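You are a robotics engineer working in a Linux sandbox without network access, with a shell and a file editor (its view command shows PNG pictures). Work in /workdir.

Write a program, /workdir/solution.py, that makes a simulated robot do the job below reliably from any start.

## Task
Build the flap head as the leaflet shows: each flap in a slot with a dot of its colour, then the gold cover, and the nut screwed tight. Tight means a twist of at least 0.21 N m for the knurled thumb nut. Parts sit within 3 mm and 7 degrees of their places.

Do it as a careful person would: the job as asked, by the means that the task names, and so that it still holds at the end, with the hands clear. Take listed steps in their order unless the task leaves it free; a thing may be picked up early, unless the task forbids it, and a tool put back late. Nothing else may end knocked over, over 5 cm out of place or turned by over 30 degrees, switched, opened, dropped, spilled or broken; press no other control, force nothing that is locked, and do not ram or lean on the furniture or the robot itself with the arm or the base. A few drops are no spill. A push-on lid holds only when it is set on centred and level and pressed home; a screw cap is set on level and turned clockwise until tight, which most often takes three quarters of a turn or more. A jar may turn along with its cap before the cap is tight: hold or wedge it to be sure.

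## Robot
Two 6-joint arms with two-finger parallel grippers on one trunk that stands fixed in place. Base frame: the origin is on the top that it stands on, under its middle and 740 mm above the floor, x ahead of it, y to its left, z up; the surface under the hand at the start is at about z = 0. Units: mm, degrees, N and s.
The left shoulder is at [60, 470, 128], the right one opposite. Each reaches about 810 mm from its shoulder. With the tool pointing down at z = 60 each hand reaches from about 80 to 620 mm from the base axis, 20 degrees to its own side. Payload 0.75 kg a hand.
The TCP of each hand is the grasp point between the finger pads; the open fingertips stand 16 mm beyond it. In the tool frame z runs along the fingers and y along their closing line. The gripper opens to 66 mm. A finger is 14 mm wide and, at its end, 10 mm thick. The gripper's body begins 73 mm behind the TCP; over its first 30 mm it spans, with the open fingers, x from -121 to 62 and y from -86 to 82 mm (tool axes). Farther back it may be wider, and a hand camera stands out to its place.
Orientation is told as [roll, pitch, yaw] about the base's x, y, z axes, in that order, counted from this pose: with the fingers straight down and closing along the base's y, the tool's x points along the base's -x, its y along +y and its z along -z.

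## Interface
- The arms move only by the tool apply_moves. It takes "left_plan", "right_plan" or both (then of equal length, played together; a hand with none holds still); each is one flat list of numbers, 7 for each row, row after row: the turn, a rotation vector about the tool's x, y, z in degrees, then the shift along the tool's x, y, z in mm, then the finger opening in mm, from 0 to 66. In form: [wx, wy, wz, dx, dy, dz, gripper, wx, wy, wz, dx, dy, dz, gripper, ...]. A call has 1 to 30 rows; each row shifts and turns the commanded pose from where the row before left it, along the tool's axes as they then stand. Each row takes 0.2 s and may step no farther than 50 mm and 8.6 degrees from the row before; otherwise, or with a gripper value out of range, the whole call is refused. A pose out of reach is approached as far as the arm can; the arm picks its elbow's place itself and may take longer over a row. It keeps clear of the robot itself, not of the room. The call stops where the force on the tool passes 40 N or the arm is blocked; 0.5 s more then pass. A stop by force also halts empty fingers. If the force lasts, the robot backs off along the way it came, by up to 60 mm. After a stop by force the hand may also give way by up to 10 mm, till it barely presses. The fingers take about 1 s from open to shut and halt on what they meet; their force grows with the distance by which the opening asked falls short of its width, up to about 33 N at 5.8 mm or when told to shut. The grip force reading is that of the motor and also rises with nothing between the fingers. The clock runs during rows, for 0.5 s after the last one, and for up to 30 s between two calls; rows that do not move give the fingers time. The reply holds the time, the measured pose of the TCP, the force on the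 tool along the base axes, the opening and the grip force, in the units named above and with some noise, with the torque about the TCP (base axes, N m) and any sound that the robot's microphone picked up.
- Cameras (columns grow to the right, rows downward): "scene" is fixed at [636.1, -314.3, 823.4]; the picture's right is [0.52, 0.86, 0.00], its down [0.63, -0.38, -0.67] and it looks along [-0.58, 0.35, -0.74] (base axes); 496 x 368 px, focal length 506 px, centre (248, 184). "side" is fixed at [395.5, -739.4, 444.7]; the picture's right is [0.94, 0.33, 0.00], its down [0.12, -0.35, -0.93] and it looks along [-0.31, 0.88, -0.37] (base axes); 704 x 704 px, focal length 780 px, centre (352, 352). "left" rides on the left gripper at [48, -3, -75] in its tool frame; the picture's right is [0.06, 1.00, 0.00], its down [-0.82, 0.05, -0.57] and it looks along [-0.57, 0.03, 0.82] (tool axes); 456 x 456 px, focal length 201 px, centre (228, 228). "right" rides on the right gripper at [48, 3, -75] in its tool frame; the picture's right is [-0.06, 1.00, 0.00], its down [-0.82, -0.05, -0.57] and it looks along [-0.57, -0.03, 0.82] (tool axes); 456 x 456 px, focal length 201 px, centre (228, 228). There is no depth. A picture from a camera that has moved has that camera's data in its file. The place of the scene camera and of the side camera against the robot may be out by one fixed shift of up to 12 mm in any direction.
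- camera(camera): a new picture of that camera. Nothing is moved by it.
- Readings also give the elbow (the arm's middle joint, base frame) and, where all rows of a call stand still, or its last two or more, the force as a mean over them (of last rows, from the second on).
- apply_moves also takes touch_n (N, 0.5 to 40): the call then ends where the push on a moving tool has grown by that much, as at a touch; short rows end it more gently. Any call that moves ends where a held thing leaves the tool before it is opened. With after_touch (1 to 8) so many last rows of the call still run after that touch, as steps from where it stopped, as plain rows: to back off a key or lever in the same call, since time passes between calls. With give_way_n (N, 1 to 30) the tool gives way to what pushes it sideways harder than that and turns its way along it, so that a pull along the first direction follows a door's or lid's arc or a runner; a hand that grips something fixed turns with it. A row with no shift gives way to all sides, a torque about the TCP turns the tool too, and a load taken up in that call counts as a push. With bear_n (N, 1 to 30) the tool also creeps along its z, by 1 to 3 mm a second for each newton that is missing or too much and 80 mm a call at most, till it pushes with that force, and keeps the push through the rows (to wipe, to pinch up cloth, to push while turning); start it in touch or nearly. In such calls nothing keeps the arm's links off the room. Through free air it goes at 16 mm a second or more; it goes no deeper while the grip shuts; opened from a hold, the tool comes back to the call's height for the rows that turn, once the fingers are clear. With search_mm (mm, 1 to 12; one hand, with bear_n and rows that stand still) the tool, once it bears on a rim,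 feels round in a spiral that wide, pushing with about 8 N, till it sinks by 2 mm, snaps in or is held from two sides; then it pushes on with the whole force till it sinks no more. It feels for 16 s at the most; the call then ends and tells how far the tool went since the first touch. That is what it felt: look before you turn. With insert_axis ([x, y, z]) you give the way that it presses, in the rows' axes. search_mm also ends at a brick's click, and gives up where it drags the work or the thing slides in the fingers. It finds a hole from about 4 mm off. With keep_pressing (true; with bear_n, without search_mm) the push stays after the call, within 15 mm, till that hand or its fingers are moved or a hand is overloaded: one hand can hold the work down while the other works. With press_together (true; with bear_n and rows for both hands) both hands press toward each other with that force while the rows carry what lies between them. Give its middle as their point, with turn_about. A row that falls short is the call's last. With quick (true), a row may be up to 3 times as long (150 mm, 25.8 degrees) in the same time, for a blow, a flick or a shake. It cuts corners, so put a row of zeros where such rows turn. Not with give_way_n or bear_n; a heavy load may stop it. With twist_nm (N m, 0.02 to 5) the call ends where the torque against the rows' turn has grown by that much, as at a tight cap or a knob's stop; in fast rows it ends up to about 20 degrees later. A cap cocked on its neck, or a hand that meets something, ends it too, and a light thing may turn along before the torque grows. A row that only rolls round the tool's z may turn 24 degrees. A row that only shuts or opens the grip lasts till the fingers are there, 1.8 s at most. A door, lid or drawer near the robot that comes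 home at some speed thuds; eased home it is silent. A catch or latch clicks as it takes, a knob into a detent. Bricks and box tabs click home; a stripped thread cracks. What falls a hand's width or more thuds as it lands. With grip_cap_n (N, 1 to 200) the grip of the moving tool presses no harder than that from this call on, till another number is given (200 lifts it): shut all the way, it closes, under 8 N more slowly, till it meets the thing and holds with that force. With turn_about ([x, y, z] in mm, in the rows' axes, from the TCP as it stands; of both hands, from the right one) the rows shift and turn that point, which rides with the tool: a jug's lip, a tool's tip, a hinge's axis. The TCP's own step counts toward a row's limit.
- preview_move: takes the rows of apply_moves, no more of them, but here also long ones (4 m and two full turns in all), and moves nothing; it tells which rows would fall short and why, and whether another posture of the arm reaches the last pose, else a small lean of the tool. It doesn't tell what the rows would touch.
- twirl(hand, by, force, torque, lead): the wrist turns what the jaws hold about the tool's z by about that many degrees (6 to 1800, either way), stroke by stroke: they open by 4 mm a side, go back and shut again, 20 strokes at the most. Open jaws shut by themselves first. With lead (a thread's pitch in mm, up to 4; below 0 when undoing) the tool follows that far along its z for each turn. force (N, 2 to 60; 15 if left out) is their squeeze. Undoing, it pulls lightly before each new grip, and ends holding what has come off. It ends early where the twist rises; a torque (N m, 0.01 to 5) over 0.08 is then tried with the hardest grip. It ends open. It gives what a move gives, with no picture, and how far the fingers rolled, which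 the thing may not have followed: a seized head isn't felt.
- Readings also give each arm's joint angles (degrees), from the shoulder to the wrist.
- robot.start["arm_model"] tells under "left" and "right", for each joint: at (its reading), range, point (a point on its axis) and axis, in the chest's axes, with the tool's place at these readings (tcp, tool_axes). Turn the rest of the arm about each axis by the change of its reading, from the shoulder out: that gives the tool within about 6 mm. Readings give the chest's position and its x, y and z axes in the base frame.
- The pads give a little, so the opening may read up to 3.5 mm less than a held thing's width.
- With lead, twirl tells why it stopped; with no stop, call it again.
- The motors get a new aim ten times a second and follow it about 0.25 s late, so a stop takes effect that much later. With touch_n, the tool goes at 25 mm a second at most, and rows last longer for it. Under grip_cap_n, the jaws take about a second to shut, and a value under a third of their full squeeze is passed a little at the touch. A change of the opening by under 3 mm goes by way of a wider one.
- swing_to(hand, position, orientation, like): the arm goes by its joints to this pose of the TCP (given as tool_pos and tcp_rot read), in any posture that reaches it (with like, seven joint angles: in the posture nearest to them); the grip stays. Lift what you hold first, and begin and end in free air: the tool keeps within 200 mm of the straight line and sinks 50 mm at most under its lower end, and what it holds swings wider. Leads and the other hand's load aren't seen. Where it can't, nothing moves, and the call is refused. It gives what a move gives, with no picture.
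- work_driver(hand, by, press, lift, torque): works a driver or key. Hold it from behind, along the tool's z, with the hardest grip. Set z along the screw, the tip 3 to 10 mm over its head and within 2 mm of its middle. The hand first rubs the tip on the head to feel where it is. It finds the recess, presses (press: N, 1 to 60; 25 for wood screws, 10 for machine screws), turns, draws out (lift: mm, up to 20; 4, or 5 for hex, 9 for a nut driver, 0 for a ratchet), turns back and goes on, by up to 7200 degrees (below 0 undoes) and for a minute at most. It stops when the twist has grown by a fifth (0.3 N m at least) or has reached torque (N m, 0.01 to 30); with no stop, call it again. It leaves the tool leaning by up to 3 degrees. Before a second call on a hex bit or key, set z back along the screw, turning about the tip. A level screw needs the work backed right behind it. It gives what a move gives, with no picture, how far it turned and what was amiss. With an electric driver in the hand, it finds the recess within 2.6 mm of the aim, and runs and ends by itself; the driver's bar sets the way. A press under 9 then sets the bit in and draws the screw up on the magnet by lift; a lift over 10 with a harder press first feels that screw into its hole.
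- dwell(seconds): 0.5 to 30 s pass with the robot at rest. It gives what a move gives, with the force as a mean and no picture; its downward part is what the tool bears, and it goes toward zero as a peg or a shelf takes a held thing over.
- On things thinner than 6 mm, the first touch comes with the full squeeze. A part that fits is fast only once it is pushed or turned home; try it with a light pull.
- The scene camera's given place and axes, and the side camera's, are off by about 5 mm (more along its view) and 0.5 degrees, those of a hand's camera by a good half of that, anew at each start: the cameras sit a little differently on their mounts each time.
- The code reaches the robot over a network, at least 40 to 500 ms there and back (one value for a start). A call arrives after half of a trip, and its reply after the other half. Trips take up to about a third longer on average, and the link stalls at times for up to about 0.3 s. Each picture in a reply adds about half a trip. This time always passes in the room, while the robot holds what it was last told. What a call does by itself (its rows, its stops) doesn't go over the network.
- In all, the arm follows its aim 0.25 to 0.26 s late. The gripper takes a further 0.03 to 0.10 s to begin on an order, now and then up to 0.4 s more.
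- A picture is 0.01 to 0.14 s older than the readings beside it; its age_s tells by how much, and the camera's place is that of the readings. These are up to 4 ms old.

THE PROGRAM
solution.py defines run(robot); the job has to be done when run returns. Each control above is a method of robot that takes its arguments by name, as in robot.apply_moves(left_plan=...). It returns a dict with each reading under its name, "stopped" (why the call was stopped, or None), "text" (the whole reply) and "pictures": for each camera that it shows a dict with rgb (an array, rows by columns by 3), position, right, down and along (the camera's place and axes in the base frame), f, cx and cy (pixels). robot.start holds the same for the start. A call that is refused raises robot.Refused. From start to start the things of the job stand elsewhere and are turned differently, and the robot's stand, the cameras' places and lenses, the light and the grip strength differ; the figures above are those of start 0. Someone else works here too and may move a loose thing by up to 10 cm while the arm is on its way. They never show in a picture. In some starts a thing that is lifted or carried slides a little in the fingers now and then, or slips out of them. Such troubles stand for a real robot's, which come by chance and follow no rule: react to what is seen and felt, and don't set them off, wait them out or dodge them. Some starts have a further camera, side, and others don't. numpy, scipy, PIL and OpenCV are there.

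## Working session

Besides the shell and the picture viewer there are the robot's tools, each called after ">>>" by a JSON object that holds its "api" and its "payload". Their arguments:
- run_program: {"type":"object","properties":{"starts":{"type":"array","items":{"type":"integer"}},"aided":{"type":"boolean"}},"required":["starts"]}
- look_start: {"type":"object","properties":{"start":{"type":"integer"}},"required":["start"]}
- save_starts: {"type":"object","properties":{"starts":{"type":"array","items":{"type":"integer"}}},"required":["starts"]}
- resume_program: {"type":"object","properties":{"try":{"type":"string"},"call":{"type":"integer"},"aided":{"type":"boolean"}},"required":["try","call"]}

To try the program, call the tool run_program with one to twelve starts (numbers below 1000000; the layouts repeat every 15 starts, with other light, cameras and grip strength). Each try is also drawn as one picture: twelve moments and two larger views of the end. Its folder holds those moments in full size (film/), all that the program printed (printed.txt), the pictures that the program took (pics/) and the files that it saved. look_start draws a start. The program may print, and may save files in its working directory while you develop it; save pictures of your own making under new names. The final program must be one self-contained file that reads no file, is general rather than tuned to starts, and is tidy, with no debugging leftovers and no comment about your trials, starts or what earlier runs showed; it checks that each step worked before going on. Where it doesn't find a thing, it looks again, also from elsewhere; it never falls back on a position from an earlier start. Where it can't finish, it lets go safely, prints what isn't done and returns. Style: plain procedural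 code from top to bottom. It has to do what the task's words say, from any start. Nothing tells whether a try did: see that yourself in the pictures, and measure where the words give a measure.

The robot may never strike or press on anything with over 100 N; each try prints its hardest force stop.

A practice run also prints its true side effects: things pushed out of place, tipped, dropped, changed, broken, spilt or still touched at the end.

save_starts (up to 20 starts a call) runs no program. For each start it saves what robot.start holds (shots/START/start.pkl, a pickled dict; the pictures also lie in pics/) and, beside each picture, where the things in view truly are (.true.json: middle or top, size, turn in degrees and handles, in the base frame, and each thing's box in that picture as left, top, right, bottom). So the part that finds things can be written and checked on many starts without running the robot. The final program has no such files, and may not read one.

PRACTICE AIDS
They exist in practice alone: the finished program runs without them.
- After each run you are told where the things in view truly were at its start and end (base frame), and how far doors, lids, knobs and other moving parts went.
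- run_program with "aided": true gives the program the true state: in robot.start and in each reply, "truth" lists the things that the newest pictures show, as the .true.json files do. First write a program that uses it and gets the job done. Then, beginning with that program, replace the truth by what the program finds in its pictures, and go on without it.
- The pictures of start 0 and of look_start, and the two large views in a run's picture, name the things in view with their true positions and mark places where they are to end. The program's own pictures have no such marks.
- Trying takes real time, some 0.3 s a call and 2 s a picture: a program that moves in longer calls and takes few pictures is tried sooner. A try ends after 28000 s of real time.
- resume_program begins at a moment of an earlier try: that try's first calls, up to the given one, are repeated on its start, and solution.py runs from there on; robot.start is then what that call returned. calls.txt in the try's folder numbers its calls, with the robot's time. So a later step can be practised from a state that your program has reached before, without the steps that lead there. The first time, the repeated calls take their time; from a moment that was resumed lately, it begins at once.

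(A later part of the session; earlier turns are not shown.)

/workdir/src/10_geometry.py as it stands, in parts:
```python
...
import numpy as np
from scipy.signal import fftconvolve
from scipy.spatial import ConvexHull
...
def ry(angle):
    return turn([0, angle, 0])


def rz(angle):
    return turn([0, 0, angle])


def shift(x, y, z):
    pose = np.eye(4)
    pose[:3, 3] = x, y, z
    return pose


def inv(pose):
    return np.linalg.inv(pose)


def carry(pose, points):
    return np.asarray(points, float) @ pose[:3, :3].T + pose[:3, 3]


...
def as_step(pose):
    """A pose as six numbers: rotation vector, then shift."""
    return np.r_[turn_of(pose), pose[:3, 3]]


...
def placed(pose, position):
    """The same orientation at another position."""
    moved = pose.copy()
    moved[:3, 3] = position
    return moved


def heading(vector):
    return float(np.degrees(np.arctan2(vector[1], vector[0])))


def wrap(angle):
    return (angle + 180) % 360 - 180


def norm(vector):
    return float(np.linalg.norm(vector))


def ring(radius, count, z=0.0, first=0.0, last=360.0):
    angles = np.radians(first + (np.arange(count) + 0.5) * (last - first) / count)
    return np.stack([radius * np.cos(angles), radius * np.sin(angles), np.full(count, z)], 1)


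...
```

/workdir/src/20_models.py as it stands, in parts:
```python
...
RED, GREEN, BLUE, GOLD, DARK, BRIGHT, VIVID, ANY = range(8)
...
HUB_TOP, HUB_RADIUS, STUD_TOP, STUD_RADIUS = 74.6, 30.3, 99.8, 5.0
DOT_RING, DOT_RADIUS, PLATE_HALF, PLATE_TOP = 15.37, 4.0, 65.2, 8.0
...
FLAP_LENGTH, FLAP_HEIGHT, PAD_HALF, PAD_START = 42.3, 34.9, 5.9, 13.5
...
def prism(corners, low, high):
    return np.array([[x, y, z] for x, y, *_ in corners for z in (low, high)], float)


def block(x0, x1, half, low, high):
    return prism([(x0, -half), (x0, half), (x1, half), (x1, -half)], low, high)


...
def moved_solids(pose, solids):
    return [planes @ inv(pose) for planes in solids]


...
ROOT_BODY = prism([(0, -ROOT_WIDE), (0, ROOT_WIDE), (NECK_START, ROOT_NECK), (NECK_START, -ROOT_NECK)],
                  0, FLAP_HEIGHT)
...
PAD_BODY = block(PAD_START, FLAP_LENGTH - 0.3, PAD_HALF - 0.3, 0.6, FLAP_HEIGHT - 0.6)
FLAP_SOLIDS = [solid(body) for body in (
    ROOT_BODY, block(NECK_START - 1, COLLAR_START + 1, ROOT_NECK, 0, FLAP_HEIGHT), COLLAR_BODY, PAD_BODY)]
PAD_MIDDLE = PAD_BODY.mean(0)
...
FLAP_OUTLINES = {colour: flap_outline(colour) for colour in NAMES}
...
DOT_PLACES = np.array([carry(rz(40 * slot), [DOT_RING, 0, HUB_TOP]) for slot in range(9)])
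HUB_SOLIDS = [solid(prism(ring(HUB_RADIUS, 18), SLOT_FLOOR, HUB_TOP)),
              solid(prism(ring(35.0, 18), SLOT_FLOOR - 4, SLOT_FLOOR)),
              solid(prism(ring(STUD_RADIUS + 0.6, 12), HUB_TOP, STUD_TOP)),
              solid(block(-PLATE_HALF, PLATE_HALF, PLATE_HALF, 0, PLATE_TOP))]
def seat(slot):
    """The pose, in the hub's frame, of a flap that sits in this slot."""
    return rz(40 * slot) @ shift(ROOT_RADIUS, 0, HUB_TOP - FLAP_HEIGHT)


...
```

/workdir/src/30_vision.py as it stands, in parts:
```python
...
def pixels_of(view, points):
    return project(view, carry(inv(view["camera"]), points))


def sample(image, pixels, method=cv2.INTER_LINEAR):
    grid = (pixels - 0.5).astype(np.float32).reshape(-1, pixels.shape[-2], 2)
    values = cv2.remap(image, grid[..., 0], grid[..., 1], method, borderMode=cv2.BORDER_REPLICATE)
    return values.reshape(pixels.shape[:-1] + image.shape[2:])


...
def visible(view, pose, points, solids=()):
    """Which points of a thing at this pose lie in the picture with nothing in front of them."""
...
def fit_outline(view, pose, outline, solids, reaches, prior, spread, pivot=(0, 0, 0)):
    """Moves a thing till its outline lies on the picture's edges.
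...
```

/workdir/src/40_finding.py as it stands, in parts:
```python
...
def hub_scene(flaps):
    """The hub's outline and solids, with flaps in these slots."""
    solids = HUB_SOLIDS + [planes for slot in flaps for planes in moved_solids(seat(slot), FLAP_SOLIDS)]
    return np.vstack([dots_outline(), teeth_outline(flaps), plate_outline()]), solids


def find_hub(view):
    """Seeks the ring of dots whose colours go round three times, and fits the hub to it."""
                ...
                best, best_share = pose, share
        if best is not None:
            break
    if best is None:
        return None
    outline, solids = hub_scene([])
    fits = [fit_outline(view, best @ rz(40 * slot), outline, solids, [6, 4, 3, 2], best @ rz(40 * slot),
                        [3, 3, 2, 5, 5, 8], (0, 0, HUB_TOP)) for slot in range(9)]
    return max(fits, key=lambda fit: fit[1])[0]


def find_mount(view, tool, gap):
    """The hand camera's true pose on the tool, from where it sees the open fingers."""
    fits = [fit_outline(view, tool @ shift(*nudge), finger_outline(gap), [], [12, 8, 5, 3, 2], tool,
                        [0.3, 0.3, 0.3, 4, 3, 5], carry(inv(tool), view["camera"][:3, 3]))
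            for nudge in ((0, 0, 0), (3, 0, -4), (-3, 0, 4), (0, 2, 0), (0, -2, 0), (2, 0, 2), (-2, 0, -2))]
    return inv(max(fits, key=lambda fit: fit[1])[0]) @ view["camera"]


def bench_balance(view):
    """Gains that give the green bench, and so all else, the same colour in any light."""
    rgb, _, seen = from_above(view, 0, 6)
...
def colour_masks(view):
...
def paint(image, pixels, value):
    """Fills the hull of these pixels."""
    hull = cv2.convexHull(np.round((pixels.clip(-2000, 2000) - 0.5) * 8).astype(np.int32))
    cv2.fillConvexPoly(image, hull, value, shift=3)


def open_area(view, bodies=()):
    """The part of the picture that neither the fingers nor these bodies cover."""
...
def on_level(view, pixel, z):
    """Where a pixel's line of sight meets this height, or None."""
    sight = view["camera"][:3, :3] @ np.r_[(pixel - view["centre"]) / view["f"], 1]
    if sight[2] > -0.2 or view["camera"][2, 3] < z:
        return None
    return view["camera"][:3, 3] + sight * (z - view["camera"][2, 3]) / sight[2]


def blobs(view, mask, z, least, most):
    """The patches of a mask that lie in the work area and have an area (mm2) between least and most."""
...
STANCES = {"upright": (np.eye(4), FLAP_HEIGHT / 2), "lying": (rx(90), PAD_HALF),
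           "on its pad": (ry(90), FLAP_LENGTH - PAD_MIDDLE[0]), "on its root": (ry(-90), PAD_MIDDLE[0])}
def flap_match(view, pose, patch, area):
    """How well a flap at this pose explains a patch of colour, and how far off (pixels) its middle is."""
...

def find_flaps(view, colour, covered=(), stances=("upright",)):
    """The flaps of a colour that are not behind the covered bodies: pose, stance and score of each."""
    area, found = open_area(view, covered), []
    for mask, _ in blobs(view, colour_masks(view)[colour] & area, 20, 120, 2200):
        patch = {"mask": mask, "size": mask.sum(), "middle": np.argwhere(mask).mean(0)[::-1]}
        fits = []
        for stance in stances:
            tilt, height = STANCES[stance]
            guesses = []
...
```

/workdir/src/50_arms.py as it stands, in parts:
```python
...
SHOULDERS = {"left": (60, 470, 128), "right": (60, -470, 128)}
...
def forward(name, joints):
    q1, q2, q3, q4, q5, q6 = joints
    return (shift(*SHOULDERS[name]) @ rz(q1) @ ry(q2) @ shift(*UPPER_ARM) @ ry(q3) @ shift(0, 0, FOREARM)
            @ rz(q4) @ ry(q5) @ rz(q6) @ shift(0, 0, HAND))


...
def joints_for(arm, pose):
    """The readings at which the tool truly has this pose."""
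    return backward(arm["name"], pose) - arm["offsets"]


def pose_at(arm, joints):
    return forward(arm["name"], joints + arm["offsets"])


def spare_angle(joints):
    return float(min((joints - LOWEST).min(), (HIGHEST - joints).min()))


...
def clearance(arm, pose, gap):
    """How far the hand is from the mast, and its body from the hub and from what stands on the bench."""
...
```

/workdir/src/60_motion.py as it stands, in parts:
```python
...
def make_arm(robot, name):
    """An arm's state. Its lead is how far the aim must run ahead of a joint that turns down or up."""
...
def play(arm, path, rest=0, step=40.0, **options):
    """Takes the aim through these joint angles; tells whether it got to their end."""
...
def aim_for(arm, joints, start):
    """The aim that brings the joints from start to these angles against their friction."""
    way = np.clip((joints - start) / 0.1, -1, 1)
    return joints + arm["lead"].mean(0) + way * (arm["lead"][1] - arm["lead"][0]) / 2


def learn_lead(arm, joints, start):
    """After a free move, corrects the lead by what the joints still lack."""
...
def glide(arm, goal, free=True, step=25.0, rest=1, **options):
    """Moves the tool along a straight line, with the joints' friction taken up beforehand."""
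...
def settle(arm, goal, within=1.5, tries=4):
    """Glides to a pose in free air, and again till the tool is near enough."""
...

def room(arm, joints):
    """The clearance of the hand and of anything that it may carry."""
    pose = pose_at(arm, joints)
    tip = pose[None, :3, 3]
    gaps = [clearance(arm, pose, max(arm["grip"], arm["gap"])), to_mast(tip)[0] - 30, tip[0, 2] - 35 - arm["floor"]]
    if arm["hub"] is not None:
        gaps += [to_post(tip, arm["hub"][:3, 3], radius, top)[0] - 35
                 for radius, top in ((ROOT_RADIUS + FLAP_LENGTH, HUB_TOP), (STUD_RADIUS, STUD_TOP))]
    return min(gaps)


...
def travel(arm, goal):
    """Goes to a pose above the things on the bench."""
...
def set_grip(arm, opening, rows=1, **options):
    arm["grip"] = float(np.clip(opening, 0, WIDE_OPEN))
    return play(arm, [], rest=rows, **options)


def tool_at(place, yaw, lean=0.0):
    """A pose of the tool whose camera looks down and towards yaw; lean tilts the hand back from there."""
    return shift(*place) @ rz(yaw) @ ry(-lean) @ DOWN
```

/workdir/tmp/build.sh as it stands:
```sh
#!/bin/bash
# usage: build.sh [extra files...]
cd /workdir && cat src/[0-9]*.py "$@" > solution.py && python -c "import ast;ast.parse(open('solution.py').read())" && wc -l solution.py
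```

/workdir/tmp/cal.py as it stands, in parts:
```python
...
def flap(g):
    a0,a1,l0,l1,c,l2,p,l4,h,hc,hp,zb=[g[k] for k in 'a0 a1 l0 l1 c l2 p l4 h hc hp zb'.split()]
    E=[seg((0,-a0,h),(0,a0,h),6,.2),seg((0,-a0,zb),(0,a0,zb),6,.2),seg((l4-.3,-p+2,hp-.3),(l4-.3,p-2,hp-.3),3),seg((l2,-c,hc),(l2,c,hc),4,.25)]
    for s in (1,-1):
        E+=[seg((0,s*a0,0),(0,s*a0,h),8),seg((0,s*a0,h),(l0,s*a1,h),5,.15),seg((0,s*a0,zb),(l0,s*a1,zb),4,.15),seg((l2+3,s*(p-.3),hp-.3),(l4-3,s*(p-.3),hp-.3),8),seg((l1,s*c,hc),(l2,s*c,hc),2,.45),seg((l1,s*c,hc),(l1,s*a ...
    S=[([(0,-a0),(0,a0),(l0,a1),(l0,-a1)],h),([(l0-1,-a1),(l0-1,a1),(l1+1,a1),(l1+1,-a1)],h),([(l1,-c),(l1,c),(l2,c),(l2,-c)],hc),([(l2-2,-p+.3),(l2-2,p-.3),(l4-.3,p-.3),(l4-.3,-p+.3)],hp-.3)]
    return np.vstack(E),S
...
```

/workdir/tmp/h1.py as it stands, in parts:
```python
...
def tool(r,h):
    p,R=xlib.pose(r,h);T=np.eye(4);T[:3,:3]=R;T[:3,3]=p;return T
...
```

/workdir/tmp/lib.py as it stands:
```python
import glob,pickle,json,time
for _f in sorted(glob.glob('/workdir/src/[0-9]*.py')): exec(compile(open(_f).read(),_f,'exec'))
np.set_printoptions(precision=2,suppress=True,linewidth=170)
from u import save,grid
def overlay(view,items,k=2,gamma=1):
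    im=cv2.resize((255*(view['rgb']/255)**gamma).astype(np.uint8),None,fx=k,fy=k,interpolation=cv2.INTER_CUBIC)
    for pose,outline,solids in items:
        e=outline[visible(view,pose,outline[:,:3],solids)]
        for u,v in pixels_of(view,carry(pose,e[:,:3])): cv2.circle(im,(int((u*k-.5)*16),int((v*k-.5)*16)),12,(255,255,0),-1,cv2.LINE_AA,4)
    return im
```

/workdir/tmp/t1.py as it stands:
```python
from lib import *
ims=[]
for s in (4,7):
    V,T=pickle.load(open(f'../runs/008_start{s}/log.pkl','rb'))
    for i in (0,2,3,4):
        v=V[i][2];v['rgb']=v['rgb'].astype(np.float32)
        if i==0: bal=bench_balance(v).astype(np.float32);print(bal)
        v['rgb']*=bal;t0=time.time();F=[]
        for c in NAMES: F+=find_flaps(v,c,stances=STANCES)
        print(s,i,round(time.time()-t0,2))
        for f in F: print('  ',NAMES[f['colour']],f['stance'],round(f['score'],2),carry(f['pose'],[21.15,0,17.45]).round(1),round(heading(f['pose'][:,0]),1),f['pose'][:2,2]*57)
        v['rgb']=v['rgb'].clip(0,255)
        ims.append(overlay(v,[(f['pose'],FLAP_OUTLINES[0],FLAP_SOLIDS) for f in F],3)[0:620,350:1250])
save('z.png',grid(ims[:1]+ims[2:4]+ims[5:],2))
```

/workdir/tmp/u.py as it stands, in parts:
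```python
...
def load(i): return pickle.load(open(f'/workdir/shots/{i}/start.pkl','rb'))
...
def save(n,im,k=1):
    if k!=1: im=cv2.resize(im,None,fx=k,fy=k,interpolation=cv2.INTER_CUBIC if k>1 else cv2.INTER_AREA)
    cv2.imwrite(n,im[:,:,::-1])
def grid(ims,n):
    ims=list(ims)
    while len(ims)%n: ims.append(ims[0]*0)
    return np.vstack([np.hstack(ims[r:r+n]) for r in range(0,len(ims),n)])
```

View /workdir/tmp/z.png

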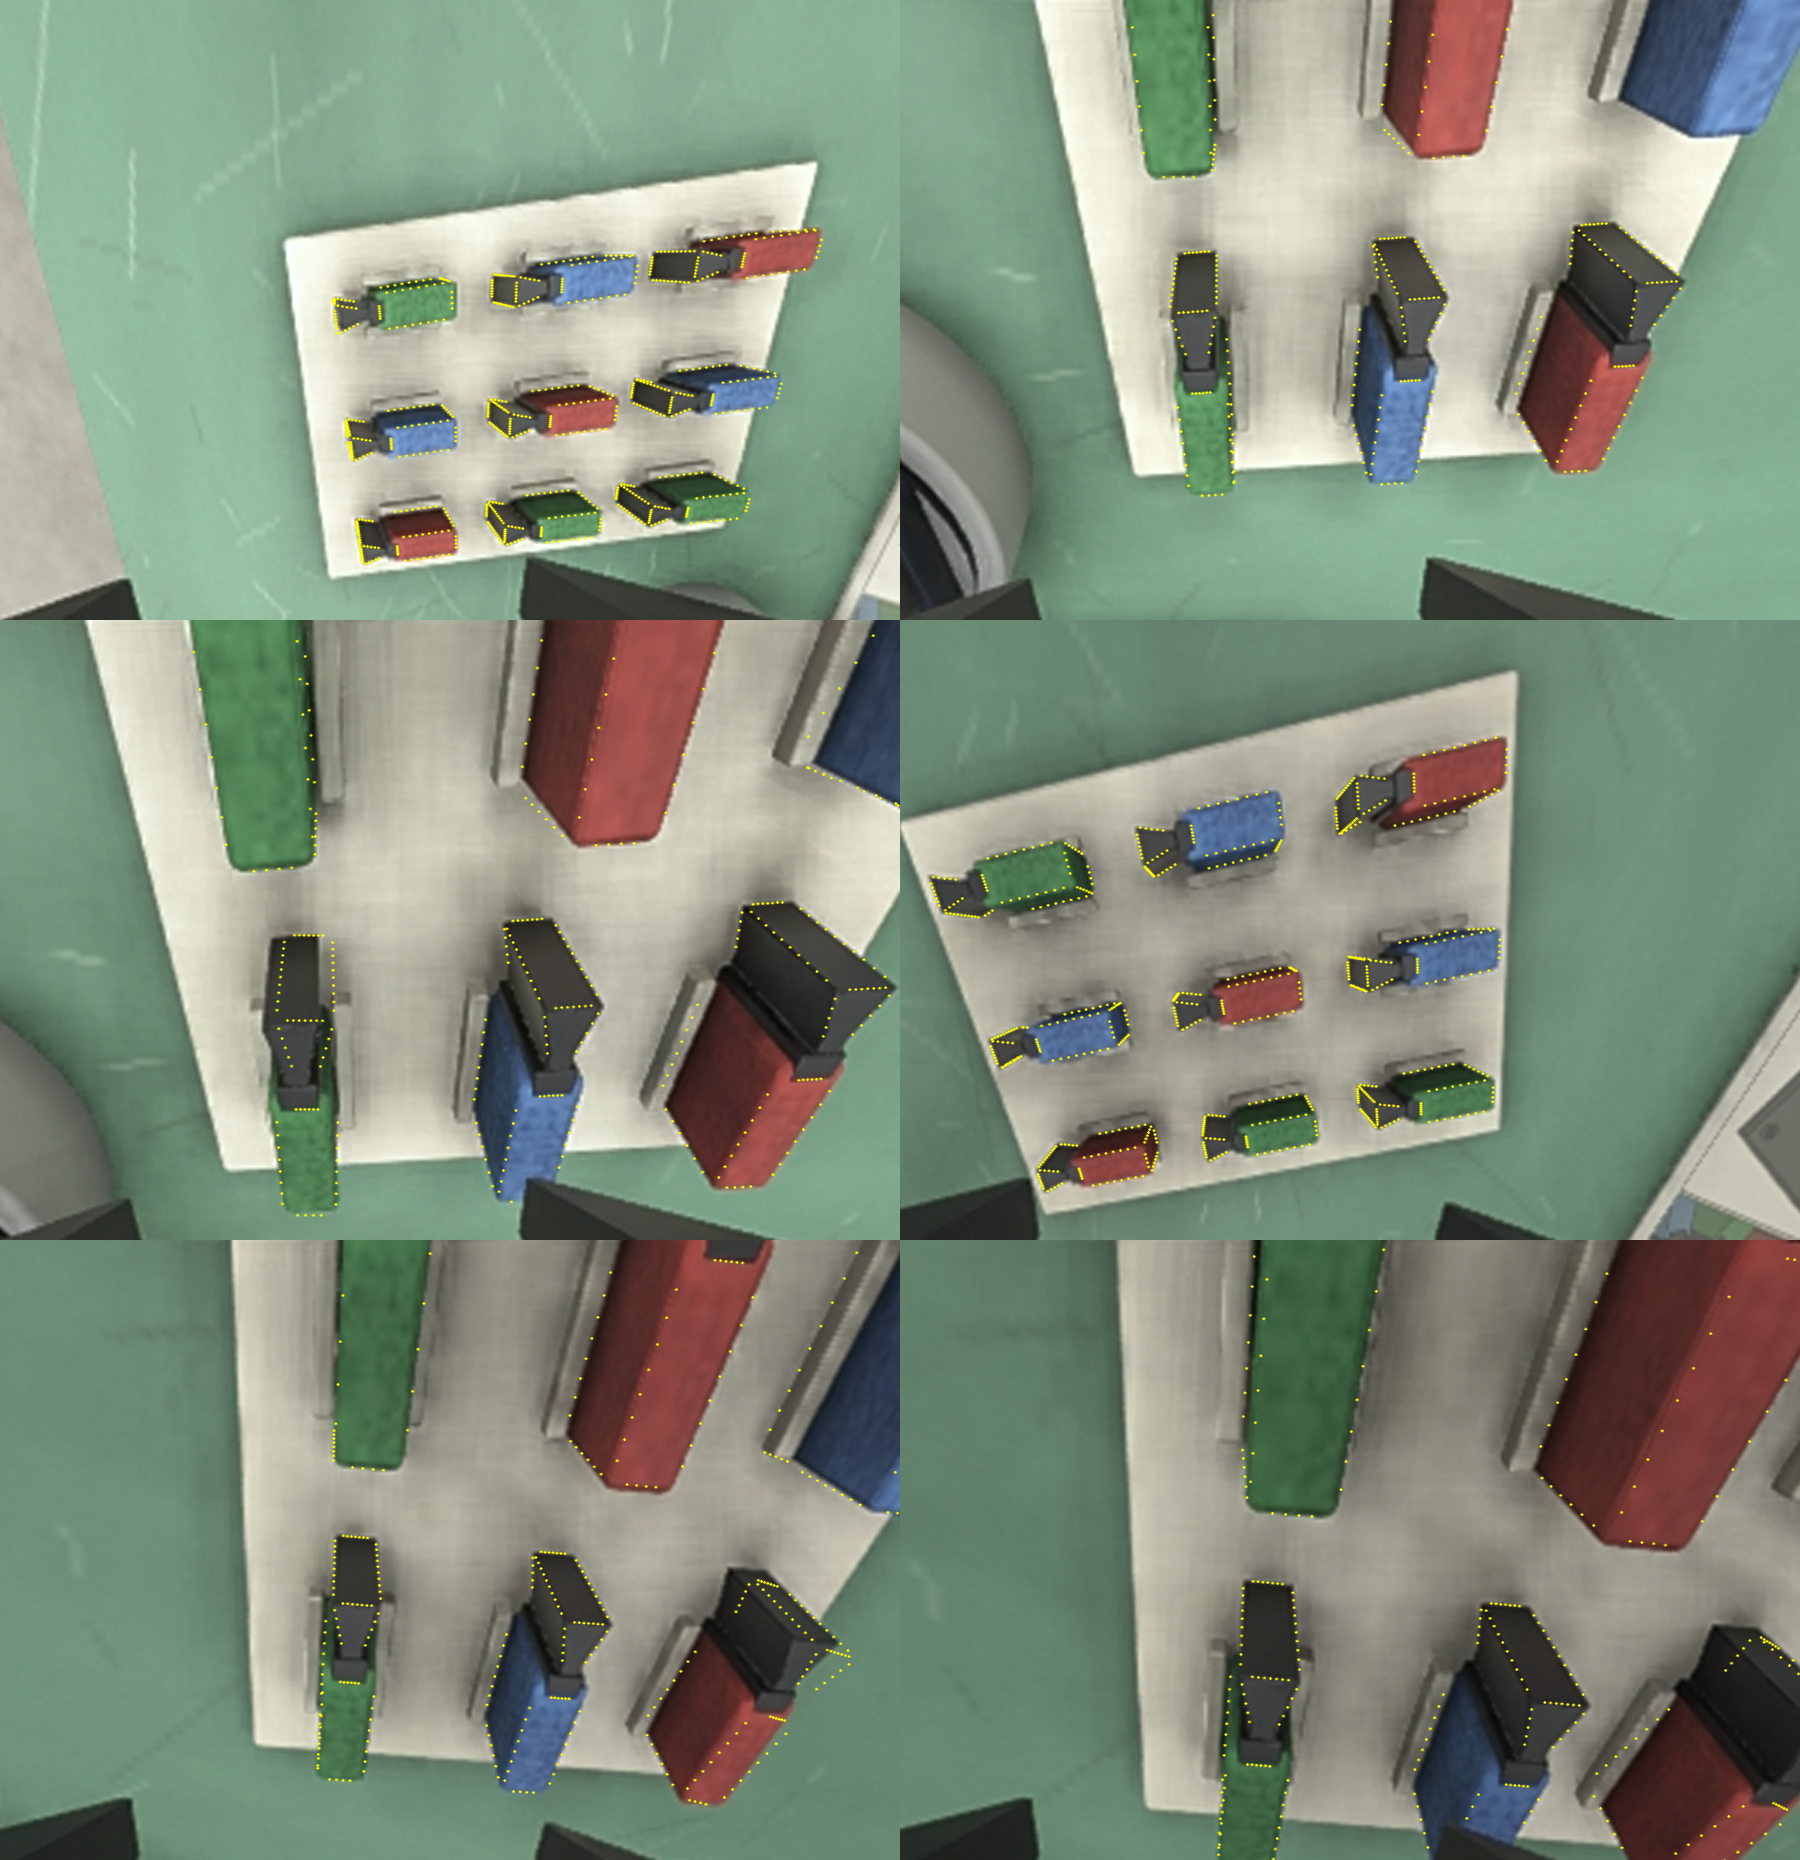

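```bash
cd /workdir && python - <<'E'
s=open('src/40_finding.py').read()
i=s.index('def find_flaps(')
s=s[:i]+'''def flap_guesses(view, patch, area, stance, yaws):
    """Poses at these yaws that lay a flap's pad over a patch, the best match first."""
    tilt, height = STANCES[stance]
    guesses = []
    for yaw in yaws:
        pixel = patch["middle"] + 0.5
        for _ in range(3):
            place = on_level(view, pixel, height + 5)
            if place is None:
                break
            pose = shift(*place) @ rz(yaw) @ tilt @ shift(*-PAD_MIDDLE)
            match, off = flap_match(view, pose, patch, area)
            guesses.append((match, yaw, pose))
            pixel = pixel + off
            if norm(off) < 0.7 or match < 0.25:
                break
    return sorted(guesses, key=lambda guess: -guess[0])


def fit_patch(view, colour, patch, area, stance):
    """The flap in this stance that best explains a patch of its colour, or None."""
    coarse = flap_guesses(view, patch, area, stance, range(0, 360, 15))
    if not coarse or coarse[0][0] < 0.35:
        return None
    tilt = STANCES[stance][0][:3, :3]
    spread = np.r_[np.abs(tilt.T @ [1, 1, 10]), np.abs(tilt.T @ [6, 6, 5])]
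    fits = []
    for change in (0, -5, 5, -10, 10):
        guess = flap_guesses(view, patch, area, stance, [coarse[0][1] + change])[0][2]
        pose, share = fit_outline(view, guess, FLAP_OUTLINES[colour], FLAP_SOLIDS, [6, 4, 3, 2, 2], guess, spread,
                                  PAD_MIDDLE)
        whole = visible(view, pose, np.vstack([ROOT_BODY, PAD_BODY])).mean()
        score = flap_match(view, pose, patch, area)[0] * (0.4 + 0.6 * share) * min(whole + 0.2, 1)
        fits.append({"pose": pose, "stance": stance, "score": score, "colour": colour})
    return max(fits, key=lambda fit: fit["score"])


def find_flaps(view, colour, covered=(), near=None):
    """The flaps of a colour that are not behind the covered bodies, or those of them near a place."""
    area, found = open_area(view, covered), []
    for mask, place in blobs(view, colour_masks(view)[colour] & area, 20, 120, 2200):
        if near is not None and norm((place - near)[:2]) > 35:
            continue
        patch = {"mask": mask, "size": mask.sum(), "middle": np.argwhere(mask).mean(0)[::-1]}
        fits = []
        for stance in STANCES:
            fits += filter(None, [fit_patch(view, colour, patch, area, stance)])
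            if fits and fits[0]["score"] > 0.62:
                break
        found += [fit for fit in sorted(fits, key=lambda fit: -fit["score"])[:1] if fit["score"] > 0.4]
    return found
'''
s=s.replace('''    """Fills the hull of these pixels."""
    hull = cv2''','''    """Fills the hull of these pixels."""
    pixels = pixels - 0.4 * np.sign(pixels - pixels.mean(0))
    hull = cv2''')
s=s.replace('''    return max(fits, key=lambda fit: fit[1])[0]


def find_mount''','''    return max(fits, key=lambda fit: fit[1])[0]


def dot_colours(view, hub):
    """The colour of each slot's dot: three of each, as they fit the picture best."""
    spots = carry(hub, DOT_PLACES[:, None] + ring(2.0, 8))
    shown = visible(view, np.eye(4), spots.reshape(-1, 3), moved_solids(hub, HUB_SOLIDS[2:3])).reshape(9, 8, 1)
    rgb = sample(view["rgb"], pixels_of(view, spots))
    tint = ((rgb / rgb.mean(-1, keepdims=True).clip(1) - 1) * shown).mean(1)
    return (linear_sum_assignment(np.repeat(tint, 3, axis=1), maximize=True)[1] // 3).tolist(), tint.max(1)


def find_mount''')
open('src/40_finding.py','w').write(s)
s=open('src/10_geometry.py').read()
s=s.replace('from scipy.signal','from scipy.optimize import least_squares, linear_sum_assignment\nfrom scipy.signal')
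open('src/10_geometry.py','w').write(s)
s=open('src/60_motion.py').read()
s=s.replace('way = np.clip((joints - start) / 0.1, -1, 1)','way = np.clip((joints - start) / 0.05, -1, 1)')
s=s.replace('''def room(arm''','''def trim(arm, point, place, within=0.25, tries=6):
    """With the wrist alone, whose steps are finer, brings a point of the tool right over a place."""
    for _ in range(tries):
        start, here = arm["joints"], carry(arm["pose"], point)
        if norm((place - here)[:2]) < within:
            break
        slopes = np.stack([carry(pose_at(arm, start + unit), point) - here for unit in np.eye(6)[3:5]], 1)
        goal, aim = start.copy(), arm["aim"].copy()
        goal[3:5] += np.linalg.solve(slopes[:2], (place - here)[:2]).clip(-1.5, 1.5)
        aim[3:5] = aim_for(arm, goal, start)[3:5]
        if not play(arm, [aim], rest=1):
            break
        learn_lead(arm, goal, start)


def room(arm''')
open('src/60_motion.py','w').write(s)
E
cat > src/70_survey.py <<'E'


# ---------------------------------------------------------------- getting to know the hub and the arms

def fit_hub(job, view, guess, reaches=(8, 5, 3, 2, 2)):
    """The hub's pose in a picture, starting from a guess, and the share of its outline that was found."""
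    outline, solids = hub_scene(job["filled"])
    return fit_outline(view, guess, outline, solids, reaches, guess, [1.5, 1.5, 1.5, 4, 4, 4], (0, 0, HUB_TOP))


def calibrate(arm, sightings):
    """Finds the offsets of the joint readings under which all sightings show one upright hub on the bench."""
    def misses(values):
        hub = shift(values[6], values[7], HUB_TOP) @ rz(values[8])
        steps = [as_step(inv(hub) @ forward(arm["name"], joints + values[:6]) @ seen @ shift(0, 0, HUB_TOP))
                 / [0.3, 0.3, 0.2, 0.7, 0.7, 1.0] for joints, seen in sightings]
        return np.r_[np.concatenate(steps), values[:6] / [0.5, 1, 1, 3, 2, 2]]

    first = pose_at(arm, sightings[0][0]) @ sightings[0][1]
    values = least_squares(misses, np.r_[arm["offsets"], first[:2, 3], heading(first[:, 0])], loss="soft_l1").x
    arm["offsets"], arm["hub"] = values[:6], shift(values[6], values[7], 0) @ rz(values[8])
    arm["pose"] = pose_at(arm, arm["joints"])


def survey_poses(arm):
    """Poses from which a hand sees its side of the bench."""
    side = arm["side"]
    return [tool_at((x, side * y, 215), side * yaw)
            for x, y, yaw in ((170, 160, -90), (170, 270, -90), (250, 110, -130), (110, 230, -60), (240, 260, -120))]


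def find_bearings(job, arm):
    """Finds the hub with one hand, reads its dots and calibrates the arm on it."""
    for pose in survey_poses(arm):
        travel(arm, pose)
        view = look(arm)
        hub = find_hub(view)
        if hub is not None:
            break
    else:
        return False
    arm["balance"] = bench_balance(view)
    calibrate(arm, [(arm["joints"], inv(arm["pose"]) @ hub)])
    centre, sightings, readings = arm["hub"][:3, 3], [], []
    away = heading(centre - SHOULDERS[arm["name"]])
    for swing in (0, 50, -40, 25, -20, 70):
        yaw = away + arm["side"] * swing
        pose = tool_at(centre + carry(rz(away), [-35, 0, 170]), yaw)
        if room(arm, joints_for(arm, pose)) < 15 or len(sightings) == 3 or not travel(arm, pose):
            continue
        view = look(arm)
        hub = find_hub(view)
        if hub is None:
            continue
        if job["turn"] is None:
            job["turn"] = heading(hub[:, 0])
        hub, share = fit_hub(job, view, hub @ rz(40 * round(wrap(job["turn"] - heading(hub[:, 0])) / 40)))
        if share > 0.6:
            sightings.append((arm["joints"], inv(arm["pose"]) @ hub))
            readings.append(dot_colours(view, hub))
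    if not sightings:
        return False
    calibrate(arm, sightings)
    job["readings"] += readings
    job["colours"] = max(job["readings"], key=lambda reading: np.sort(reading[1])[:3].sum())[0]
    return True


def park(arm):
    """Takes a hand up and out of the other's way."""
    if arm["pose"][2, 3] < 145:
        glide(arm, placed(arm["pose"], [*arm["pose"][:2, 3], 150]))
    travel(arm, tool_at((290, arm["side"] * 400, 240), -arm["side"] * 60))
E
cat > src/80_flaps.py <<'E'


# ---------------------------------------------------------------- the flaps

ENTRY_HEIGHT = 4.0


def flap_grasp(lean):
    """The tool's pose in a flap's frame: on the pad, far enough out for the fingers to clear the hub."""
    depth, sin, cos = 5 - 0.13 * max(lean - 15, 0), np.sin(np.radians(lean)), np.cos(np.radians(lean))
    back = (depth + 11.8 * sin) / (cos - 0.288 * sin)
    return tool_at((12.5 + (11.8 + 0.288 * back) * cos + back * sin, 0, FLAP_HEIGHT - depth), 0, lean)


def hardship(arm, poses, gap):
    """How badly these poses of the tool suit the arm; 1 or more where one of them cannot be taken."""
    worst = 0.0
    for pose in poses:
        joints = joints_for(arm, pose)
        worst = max(worst, np.exp(-(clearance(arm, pose, gap) - 6) / 6), np.exp(-(joints[2] - 24) / 7),
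                    np.exp(-(spare_angle(joints - [0, 0, joints[2] - 90, 0, 0, 0]) + 1) / 2))
    return worst


def best_lean(arm, flap, slot):
    """The lean that suits both the place where a flap stands and its slot, and how hard the two are then."""
    options = []
    for lean in range(-15, 36, 5):
        grasp = flap_grasp(lean)
        hard = max(hardship(arm, [shift(0, 0, up) @ flap @ grasp for up in (0, 45, 110)], 30),
                   hardship(arm, [shift(0, 0, up) @ arm["hub"] @ seat(slot) @ grasp for up in (0, 30, 65)], 20))
        options.append((hard + ((lean - 10) / 60) ** 2, hard, lean))
    return min(options)[1:]


def seated_bodies(job, arm):
    """The hub and the flaps in it, as bodies that cover a part of a picture."""
    bodies = [prism(ring(HUB_RADIUS + 7, 12), PLATE_TOP + 20, HUB_TOP + 2)]
    bodies += [carry(seat(slot), block(0, FLAP_LENGTH + 4, PAD_HALF + 4, -3, FLAP_HEIGHT + 3)) for slot in job["filled"]]
    return [carry(arm["hub"], body) for body in bodies]


def flap_middle(flap):
    return carry(flap["pose"], PAD_MIDDLE)


def upright(pose):
    """A flap's pose stood exactly on the level, about the middle of its pad."""
    return shift(*carry(pose, PAD_MIDDLE)) @ rz(heading(pose[:, 0])) @ shift(*-PAD_MIDDLE)


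def seek_flaps(job, arm, colour):
    for pose in survey_poses(arm):
        travel(arm, pose)
        flaps = find_flaps(look(arm), colour, seated_bodies(job, arm))
        if flaps:
            return flaps
    return []


def see_held(arm, view, colour, held):
    """The pose on the tool of the flap that it holds, or None if no such flap is seen."""
    hidden_by, spread = view["hidden_by"], [0.7, 4, 0.7, 2, 0.5, 2]
    best, best_share = None, 0.5
    for dx, dz, tip in [(0, 0, 0)] + [(dx, dz, tip) for tip in (0, -8, 8, -18, 18) for dz in (0, -4, -9, 4)
                                      for dx in (0, -4, 4)]:
        pivot = inv(held)[:3, 3]
        guess = arm["pose"] @ held @ shift(*pivot) @ ry(tip) @ shift(*(np.array([dx, 0, dz]) - pivot))
        pose, share = fit_outline(view, guess, FLAP_OUTLINES[colour], FLAP_SOLIDS, [7, 5, 3, 2, 2], guess, spread, pivot)
        if share > best_share:
            best, best_share = inv(arm["pose"]) @ pose, share
        if best_share > 0.8:
            break
    return best


def pick_flap(job, arm, flap, lean):
    """Picks a standing flap up; returns its pose on the tool, or None if it is no longer where it was."""
    colour, grasp = flap["colour"], flap_grasp(lean)
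    arm["grip"] = 32.0
    travel(arm, shift(0, 0, 85) @ upright(flap["pose"]) @ grasp)
    for up in (45, 22, 0):
        if up < 45:
            settle(arm, shift(0, 0, up) @ upright(flap["pose"]) @ grasp, 1.5 if up == 0 else 3)
        else:
            glide(arm, shift(0, 0, up) @ upright(flap["pose"]) @ grasp)
        view = look(arm)
        pose, share = fit_outline(view, flap["pose"], FLAP_OUTLINES[colour], FLAP_SOLIDS, [9, 6, 4, 3, 2],
                                  upright(flap["pose"]), [1, 1, 3, 3, 3, 3], PAD_MIDDLE)
        print("   pick", up, round(share, 2), as_step(inv(flap["pose"]) @ pose))
        if share < 0.6:
            glide(arm, shift(0, 0, 85 - up) @ arm["pose"])
            return None
        flap["pose"] = pose
    held = inv(arm["pose"]) @ flap["pose"]
    set_grip(arm, 0, 2)
    print("   gap", arm["gap"], arm["reply"][arm["name"] + "_grasp_force"], as_step(inv(inv(grasp)) @ held))
    glide(arm, shift(0, 0, 85) @ arm["pose"])
    centred = inv(tool_at(inv(held)[:3, 3] * [1, 0, 1], 0, np.degrees(np.arctan2(inv(held)[0, 2], -inv(held)[2, 2]))))
    seen = see_held(arm, look(arm), colour, centred)
    print("   held", None if seen is None else as_step(inv(centred) @ seen))
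    return seen


def see_both(job, arm, colour, held):
    """Updates the hub from a new picture and returns the held flap's pose on the tool."""
    view = look(arm)
    held = see_held(arm, view, colour, held)
    if held is None:
        return None
    view["hidden_by"] = view["hidden_by"] + moved_solids(arm["pose"] @ held, FLAP_SOLIDS)
    hub, share = fit_hub(job, view, arm["hub"])
    print("   hub", round(share, 2), as_step(inv(arm["hub"]) @ hub @ shift(0, 0, HUB_TOP)) - [0, 0, 0, 0, 0, HUB_TOP])
    if share > 0.5:
        arm["hub"] = hub
    return held


def insert_flap(job, arm, slot, colour, held):
    def tool_for(height):
        return arm["hub"] @ shift(0, 0, FLAP_HEIGHT + height) @ seat(slot) @ inv(held)

    def offset():
        return as_step(inv(arm["hub"] @ shift(0, 0, FLAP_HEIGHT) @ seat(slot)) @ arm["pose"] @ held)

    travel(arm, tool_for(35))
    held = see_both(job, arm, colour, held)
    settle(arm, tool_for(10), 2.5)
    held = see_both(job, arm, colour, held)
    for attempt in range(5):
        settle(arm, tool_for(ENTRY_HEIGHT), 1.5)
        print("  settled", offset())
        trim(arm, carry(held, [3, 0, 0]), carry(tool_for(0) @ held, [3, 0, 0]))
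        print("  trimmed", offset())
        held = see_both(job, arm, colour, held)
        print("  seen   ", offset())
        trim(arm, carry(held, [3, 0, 0]), carry(tool_for(0) @ held, [3, 0, 0]))
        print("  trimmed", offset())
        glide(arm, placed(arm["pose"], arm["pose"][:3, 3] - (offset()[5] + 5) * arm["hub"][:3, 2]), False, 3)
        print("  down   ", offset(), arm["reply"][arm["name"] + "_ft_force"])
        held = see_both(job, arm, colour, held)
        print("  seen   ", offset())
        if offset()[5] < -2:
            break
    else:
        return False
    for height in (-15, -28, -38):
        glide(arm, tool_for(height), False, 6)
        print("  deeper ", offset(), arm["reply"][arm["name"] + "_ft_force"], arm["reply"]["stopped"])
    held = see_both(job, arm, colour, held)
    print("  seen   ", offset())
    set_grip(arm, 21, 2)
    glide(arm, shift(0, 0, 75) @ arm["pose"])
    return True
E
cat > tmp/dev.py <<'E'


import pickle
np.set_printoptions(precision=2,suppress=True,linewidth=170)
VIEWS=[]
_look=look
def look(arm):
    v=_look(arm)
    VIEWS.append({'rgb':v['rgb'].clip(0,255).astype(np.uint8),**{k:v[k] for k in ('camera','f','centre','fingers','hidden_by')},'tool':arm['pose'],'hub':arm['hub'],'gap':arm['gap'],'name':arm['name'],'joints':arm['joints'],'fits':[],'clock':arm['reply']['clock']})
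    v['n']=len(VIEWS)-1
    return v
_see_held=see_held
def see_held(arm,view,colour,held):
    r=_see_held(arm,view,colour,held)
    VIEWS[view['n']]['fits'].append(('held',None if r is None else arm['pose']@r))
    return r
_fit_hub=fit_hub
def fit_hub(job,view,guess,*a):
    r=_fit_hub(job,view,guess,*a)
    VIEWS[view['n']]['fits'].append(('hub',r[0],list(job['filled'])))
    return r
def dump(): pickle.dump(VIEWS,open('views.pkl','wb'))
E
cat > tmp/x2.py <<'E'
def run(robot):
    arms={n:make_arm(robot,n) for n in ('left','right')}
    job={'arms':arms,'filled':[],'turn':None,'readings':[]}
    arm=arms['right']
    try:
        print(find_bearings(job,arm),arm['offsets'],as_step(arm['hub']),job['colours'],[r[0] for r in job['readings']])
        for slot in [s for s in range(9) if job['colours'][s]==RED]:
            flaps=seek_flaps(job,arm,RED)
            (hard,lean),flap=min(((best_lean(arm,upright(f['pose']),slot),f) for f in flaps),key=lambda a:a[0][0]-a[1]['score'])
            print('slot',slot,len(flaps),flap['stance'],flap['score'],flap_middle(flap),hard,lean)
            held=pick_flap(job,arm,flap,lean)
            if held is None: continue
            if not insert_flap(job,arm,slot,RED,held): break
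            job['filled'].append(slot)
    finally: dump()
E
tmp/build.sh tmp/dev.py tmp/x2.py; cd tmp; sed -i 's/,stances=STANCES//' t1.py; python t1.py | awk '/^[47] /{print} /^  /{printf "%s %s %s; ", $1,$2,$3}'
```

```text
1103 solution.py
4 0 2.95
red upright 0.59; red upright 0.7; red upright 0.62; green upright 0.63; green upright 0.62; green upright 0.58; blue upright 0.64; blue upright 0.62; blue upright 0.61; 4 2 2.82
red upright 0.68; red upright 0.74; red upright 0.74; green upright 0.61; green upright 0.57; green upright 0.58; blue upright 0.71; blue upright 0.63; blue upright 0.65; 4 3 2.52
red upright 0.65; green upright 0.61; blue upright 0.73; 4 4 3.47
red upright 0.68; green upright 0.48; blue upright 0.74; 7 0 2.83
red upright 0.57; red upright 0.77; red upright 0.72; green upright 0.64; green upright 0.61; green upright 0.58; blue upright 0.74; blue upright 0.68; blue upright 0.7; 7 2 3.02
red upright 0.65; red upright 0.74; red upright 0.75; green upright 0.65; green upright 0.6; green upright 0.62; blue upright 0.73; blue upright 0.61; blue upright 0.68; 7 3 3.19
red upright 0.68; green on its; green upright 0.48; blue upright 0.74; 7 4 2.44
red upright 0.68; green upright 0.67; blue upright 0.65; 
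```

>>> {"api": "run_program", "payload": {"starts": [0]}}

```text
start 0: the program ran to its end; ended at 173 s after 139 calls; force stops 0; side effects: flap is still touched; picture: runs/009_start0/film.png
truly, at the start (base frame, mm): red abrasive flap middle [70.0, -176.0, 26.0], turned -175.0 degrees; green abrasive flap middle [137.0, -217.0, 26.0], turned -175.0 degrees; blue abrasive flap middle [6.0, -181.0, 26.0], turned -175.0 degrees; red abrasive flap middle [130.0, -125.0, 26.0], turned -175.0 degrees; green abrasive flap middle [66.0, -130.0, 26.0], turned -175.0 degrees; blue abrasive flap middle [73.0, -222.0, 26.0], turned -175.0 degrees; red abrasive flap middle [10.0, -227.0, 26.0], turned -175.0 degrees; green abrasive flap middle [2.0, -135.0, 26.0], turned -175.0 degrees; blue abrasive flap middle [134.0, -171.0, 26.0], turned -175.0 degrees; gold cover disc middle [174.0, 181.0, 5.0], turned 63.0 degrees; knurled thumb nut middle [56.0, 106.0, 8.0], turned 79.0 degrees; sample clevis pin middle [155.0, 630.0, 38.0], turned 110.0 degrees; black pin block middle [155.0, 630.0, 9.0], turned 86.0 degrees; cream flap holder middle [70.0, -176.0, 8.0], turned 95.0 degrees
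truly, at the end (base frame, mm): red abrasive flap middle [198.0, 20.0, 57.0], turned 0.0 degrees; green abrasive flap middle [137.0, -216.0, 26.0], turned -176.0 degrees; blue abrasive flap middle [6.0, -180.0, 26.0], turned -176.0 degrees; red abrasive flap middle [130.0, -125.0, 26.0], turned -176.0 degrees; green abrasive flap middle [66.0, -130.0, 26.0], turned -176.0 degrees; blue abrasive flap middle [73.0, -221.0, 26.0], turned -176.0 degrees; red abrasive flap middle [134.0, 62.0, 94.0], turned 120.0 degrees; green abrasive flap middle [2.0, -135.0, 26.0], turned -176.0 degrees; blue abrasive flap middle [134.0, -171.0, 26.0], turned -176.0 degrees; gold cover disc middle [174.0, 181.0, 5.0], turned 63.0 degrees; knurled thumb nut middle [56.0, 106.0, 8.0], turned 79.0 degrees; cream flap holder middle [70.0, -176.0, 8.0], turned 94.0 degrees; leaflet middle [-196.0, -62.0, 133.0], turned 100.0 degrees; sample clevis pin middle [155.0, 630.0, 38.0], turned 110.0 degrees; black pin block middle [155.0, 630.0, 9.0], turned 86.0 degrees
  0.16 -21.93  -0.26  16.07  -0.39 -42.27]
slot 3 2 upright 0.6005482986615063 [   0.17 -221.4    23.76] 0.016062057051472328 5
   pick 45 0.86 [-0.24 -0.29  0.17  0.26  1.69  2.62]
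   pick 22 0.82 [ 0.23  0.05  0.01 -0.01  0.22 -0.17]
   pick 0 0.83 [-0.07 -0.02 -0.31  0.19 -0.12 -0.44]
   gap 10.6 33.0 [-0.35 -0.62 -0.23  0.14  0.82 -0.23]
   held [ 0.08  0.22 -0.11 -0.56  0.08  0.4 ]
   hub 1.0 [ 0.56  0.4  -0.01 -0.26 -0.23 -0.55]
   hub 1.0 [ 0.07 -0.02 -0.03 -0.44  0.59  0.35]
  settled [-0.18  0.06  0.07 -0.18 -0.63  3.28]
  trimmed [-0.15  0.13  0.07 -0.71  0.29  6.52]
   hub 0.99 [-0.14  0.01  0.02  0.29 -0.48 -0.11]
  seen    [-0.27 -0.23 -0.02  0.49 -0.34  6.49]
  trimmed [-0.7  -0.56  0.02  1.12 -0.74  7.98]
  down    [-1.14 -0.99 -0.01  2.89 -2.16  1.28] [1.3, 5.1, 13.6]
   hub 0.99 [-0.05 -0.02  0.06 -0.11  0.09 -0.17]
  seen    [-1.28 -0.55 -0.04  2.8  -3.17  1.03]
  settled [-0.19 -0.23  0.02  0.08  0.17  5.97]
  trimmed [-0.19 -0.23  0.02  0.08  0.17  5.97]
   hub 0.99 [ 0.09 -0.   -0.07  0.02 -0.16  0.05]
  seen    [-0.22 -0.39  0.03  0.42 -0.81  5.74]
  trimmed [-0.13 -0.66 -0.04  0.49 -0.1   7.33]
  down    [-0.77 -1.29 -0.1   3.21 -2.57  1.44] [0.8, 5.8, 11.5]
   hub 0.98 [-0.07 -0.01  0.08 -0.23  0.07 -0.  ]
  seen    [-0.86 -1.01 -0.2   3.18 -3.37  1.09]
  settled [0.11 0.12 0.03 0.29 0.29 3.96]
  trimmed [ 0.13  0.58  0.09 -2.1   0.31  5.86]
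   hub 0.99 [ 0.05  0.   -0.04  0.35  0.2   0.1 ]
  seen    [ 0.04  0.27  0.08 -1.54 -0.29  5.71]
  trimmed [-0.05 -0.45  0.02  0.29  0.02  7.05]
  down    [-0.77 -1.07 -0.04  2.58 -2.48  1.43] [1.1, 4.8, 9.6]
   hub 0.99 [ 0.   -0.01  0.02 -0.16 -0.1  -0.21]
  seen    [-0.82 -0.58 -0.07  2.72 -3.67  1.3 ]
  settled [-0.18  0.12 -0.01 -0.48 -0.49  4.11]
  trimmed [-0.08 -0.07 -0.04  0.15  0.07  5.74]
   hub 0.98 [ 0.01  0.02 -0.04 -0.04 -0.04  0.22]
  seen    [-0.18 -0.15  0.02  0.81 -0.8   5.25]
  trimmed [-0.25 -0.34  0.01  0.55 -0.34  7.2 ]
  down    [-0.75 -0.78 -0.07  2.71 -2.47  1.28] [0.6, 6.4, 11.2]
   hub 0.99 [-0.06 -0.02  0.07  0.    0.08 -0.16]
  seen    [-0.87 -0.44 -0.1   2.78 -3.31  1.41]
  settled [-0.01  0.14 -0.12 -0.07  0.44  3.05]
  trimmed [ 0.31 -0.37  0.05  1.3   0.95  7.9 ]
   hub 0.99 [ 0.05  0.02 -0.08  0.12 -0.09  0.01]
  seen    [0.07 0.31 0.14 0.93 0.06 8.64]
  trimmed [-0.15  0.37  0.13 -0.28 -0.37  9.28]
  down    [-0.47 -0.22  0.19  3.   -2.28  2.61] [0.7, 7.0, 12.0]
   hub 0.97 [-0.04  0.01  0.06 -0.2   0.01  0.16]
  seen    [-0.35 -0.98  0.17  4.13 -3.32  1.28]
```

```bash
cd /workdir && head -52 runs/009_start0/printed.txt | cut -c1-130; cat > tmp/show.py <<'E'
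import sys
from lib import *
run=sys.argv[1];V=pickle.load(open(f'/workdir/runs/{run}/views.pkl','rb'));idx=[int(a) for a in sys.argv[2].split(',')]
k=int(sys.argv[3]) if len(sys.argv)>3 else 2
box=[int(a) for a in sys.argv[4].split(',')] if len(sys.argv)>4 else [0,456,0,456]
ims=[]
for i in idx:
    v=V[i];v['rgb']=v['rgb'].astype(np.float32);items=[]
    for f in v['fits']:
        if f[1] is None: continue
        if f[0]=='held': items.append((f[1],FLAP_OUTLINES[0],FLAP_SOLIDS))
        elif f[0]=='hub': items.append((f[1],*hub_scene(f[2])))
        else: items.append(f[1:4])
    im=overlay(v,items,k,.8)[box[0]*k:box[1]*k,box[2]*k:box[3]*k].copy();cv2.putText(im,str(i),(5,25),0,.8,(255,0,255),2);ims.append(im)
save('/workdir/tmp/z.png',grid(ims,min(len(ims),max(1,1850//ims[0].shape[1]))))
print(len(V))
E
cd tmp; python show.py 009_start0 8,10,11,12,22,23 3 0,220,128,328
```

```text
True [-0.    0.09  0.03  2.82 -0.56 -0.32] [  0.     0.     0.21 150.24  25.83   0.  ] [0, 1, 2, 0, 1, 2, 0, 1, 2] [[0, 1, 2, 0, 1
slot 0 3 upright 0.6912112420863064 [  59.71 -169.32   21.91] 0.012337825809587413 5
   pick 45 0.86 [ 0.11 -0.79  0.11  0.39  2.25  4.  ]
   pick 22 0.87 [-0.21  0.07 -0.22 -0.26 -0.07 -0.2 ]
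   pick 0 0.81 [ 0.03 -0.13  0.2   0.25 -0.02 -0.26]
   gap 10.9 33.4 [-0.14 -0.58  0.49  0.48  0.56  0.07]
   held [-0.22  0.35  0.16 -0.1  -0.21  0.53]
   hub 0.99 [-0.14 -0.16 -0.06 -0.85 -1.05 -0.71]
   hub 1.0 [ 0.06  0.05 -0.01  0.01  0.41  0.05]
  settled [-0.06 -0.09  0.03  0.17  0.5   4.51]
  trimmed [ 0.25 -0.35  0.05  1.01  0.39  8.76]
   hub 1.0 [-0.01 -0.    0.01 -0.03 -0.    0.09]
  seen    [ 0.21 -0.79 -0.16  1.51  0.63  8.37]
  trimmed [ 0.16 -0.53 -0.22  0.08  0.22  8.78]
  down    [ 0.17 -0.51 -0.22 -0.11 -0.53 -3.99] [0.4, 1.4, 3.6]
   hub 0.97 [ 0.   -0.01  0.01 -0.16 -0.08  0.1 ]
  seen    [ 0.25 -0.66 -0.22  0.32 -0.3  -4.11]
  deeper  [  0.07   0.02   0.15  -0.69  -0.59 -14.98] [0.4, 2.6, 3.7] None
  deeper  [  0.13   0.05  -0.01  -0.77  -0.55 -27.23] [0.8, 2.7, 3.1] None
  deeper  [  0.15  -0.01  -0.17  -0.63  -0.34 -34.95] [1.4, 4.6, 9.2] None
   hub 0.75 [-0.04  0.07  0.03  0.01  0.13  0.06]
  seen    [  0.16 -21.93  -0.26  16.07  -0.39 -42.27]
slot 3 2 upright 0.6005482986615063 [   0.17 -221.4    23.76] 0.016062057051472328 5
   pick 45 0.86 [-0.24 -0.29  0.17  0.26  1.69  2.62]
   pick 22 0.82 [ 0.23  0.05  0.01 -0.01  0.22 -0.17]
   pick 0 0.83 [-0.07 -0.02 -0.31  0.19 -0.12 -0.44]
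   gap 10.6 33.0 [-0.35 -0.62 -0.23  0.14  0.82 -0.23]
   held [ 0.08  0.22 -0.11 -0.56  0.08  0.4 ]
   hub 1.0 [ 0.56  0.4  -0.01 -0.26 -0.23 -0.55]
   hub 1.0 [ 0.07 -0.02 -0.03 -0.44  0.59  0.35]
  settled [-0.18  0.06  0.07 -0.18 -0.63  3.28]
  trimmed [-0.15  0.13  0.07 -0.71  0.29  6.52]
   hub 0.99 [-0.14  0.01  0.02  0.29 -0.48 -0.11]
  seen    [-0.27 -0.23 -0.02  0.49 -0.34  6.49]
  trimmed [-0.7  -0.56  0.02  1.12 -0.74  7.98]
  down    [-1.14 -0.99 -0.01  2.89 -2.16  1.28] [1.3, 5.1, 13.6]
   hub 0.99 [-0.05 -0.02  0.06 -0.11  0.09 -0.17]
  seen    [-1.28 -0.55 -0.04  2.8  -3.17  1.03]
  settled [-0.19 -0.23  0.02  0.08  0.17  5.97]
  trimmed [-0.19 -0.23  0.02  0.08  0.17  5.97]
   hub 0.99 [ 0.09 -0.   -0.07  0.02 -0.16  0.05]
  seen    [-0.22 -0.39  0.03  0.42 -0.81  5.74]
  trimmed [-0.13 -0.66 -0.04  0.49 -0.1   7.33]
  down    [-0.77 -1.29 -0.1   3.21 -2.57  1.44] [0.8, 5.8, 11.5]
   hub 0.98 [-0.07 -0.01  0.08 -0.23  0.07 -0.  ]
  seen    [-0.86 -1.01 -0.2   3.18 -3.37  1.09]
  settled [0.11 0.12 0.03 0.29 0.29 3.96]
  trimmed [ 0.13  0.58  0.09 -2.1   0.31  5.86]
   hub 0.99 [ 0.05  0.   -0.04  0.35  0.2   0.1 ]
  seen    [ 0.04  0.27  0.08 -1.54 -0.29  5.71]
  trimmed [-0.05 -0.45  0.02  0.29  0.02  7.05]
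  down    [-0.77 -1.07 -0.04  2.58 -2.48  1.43] [1.1, 4.8, 9.6]
31
```

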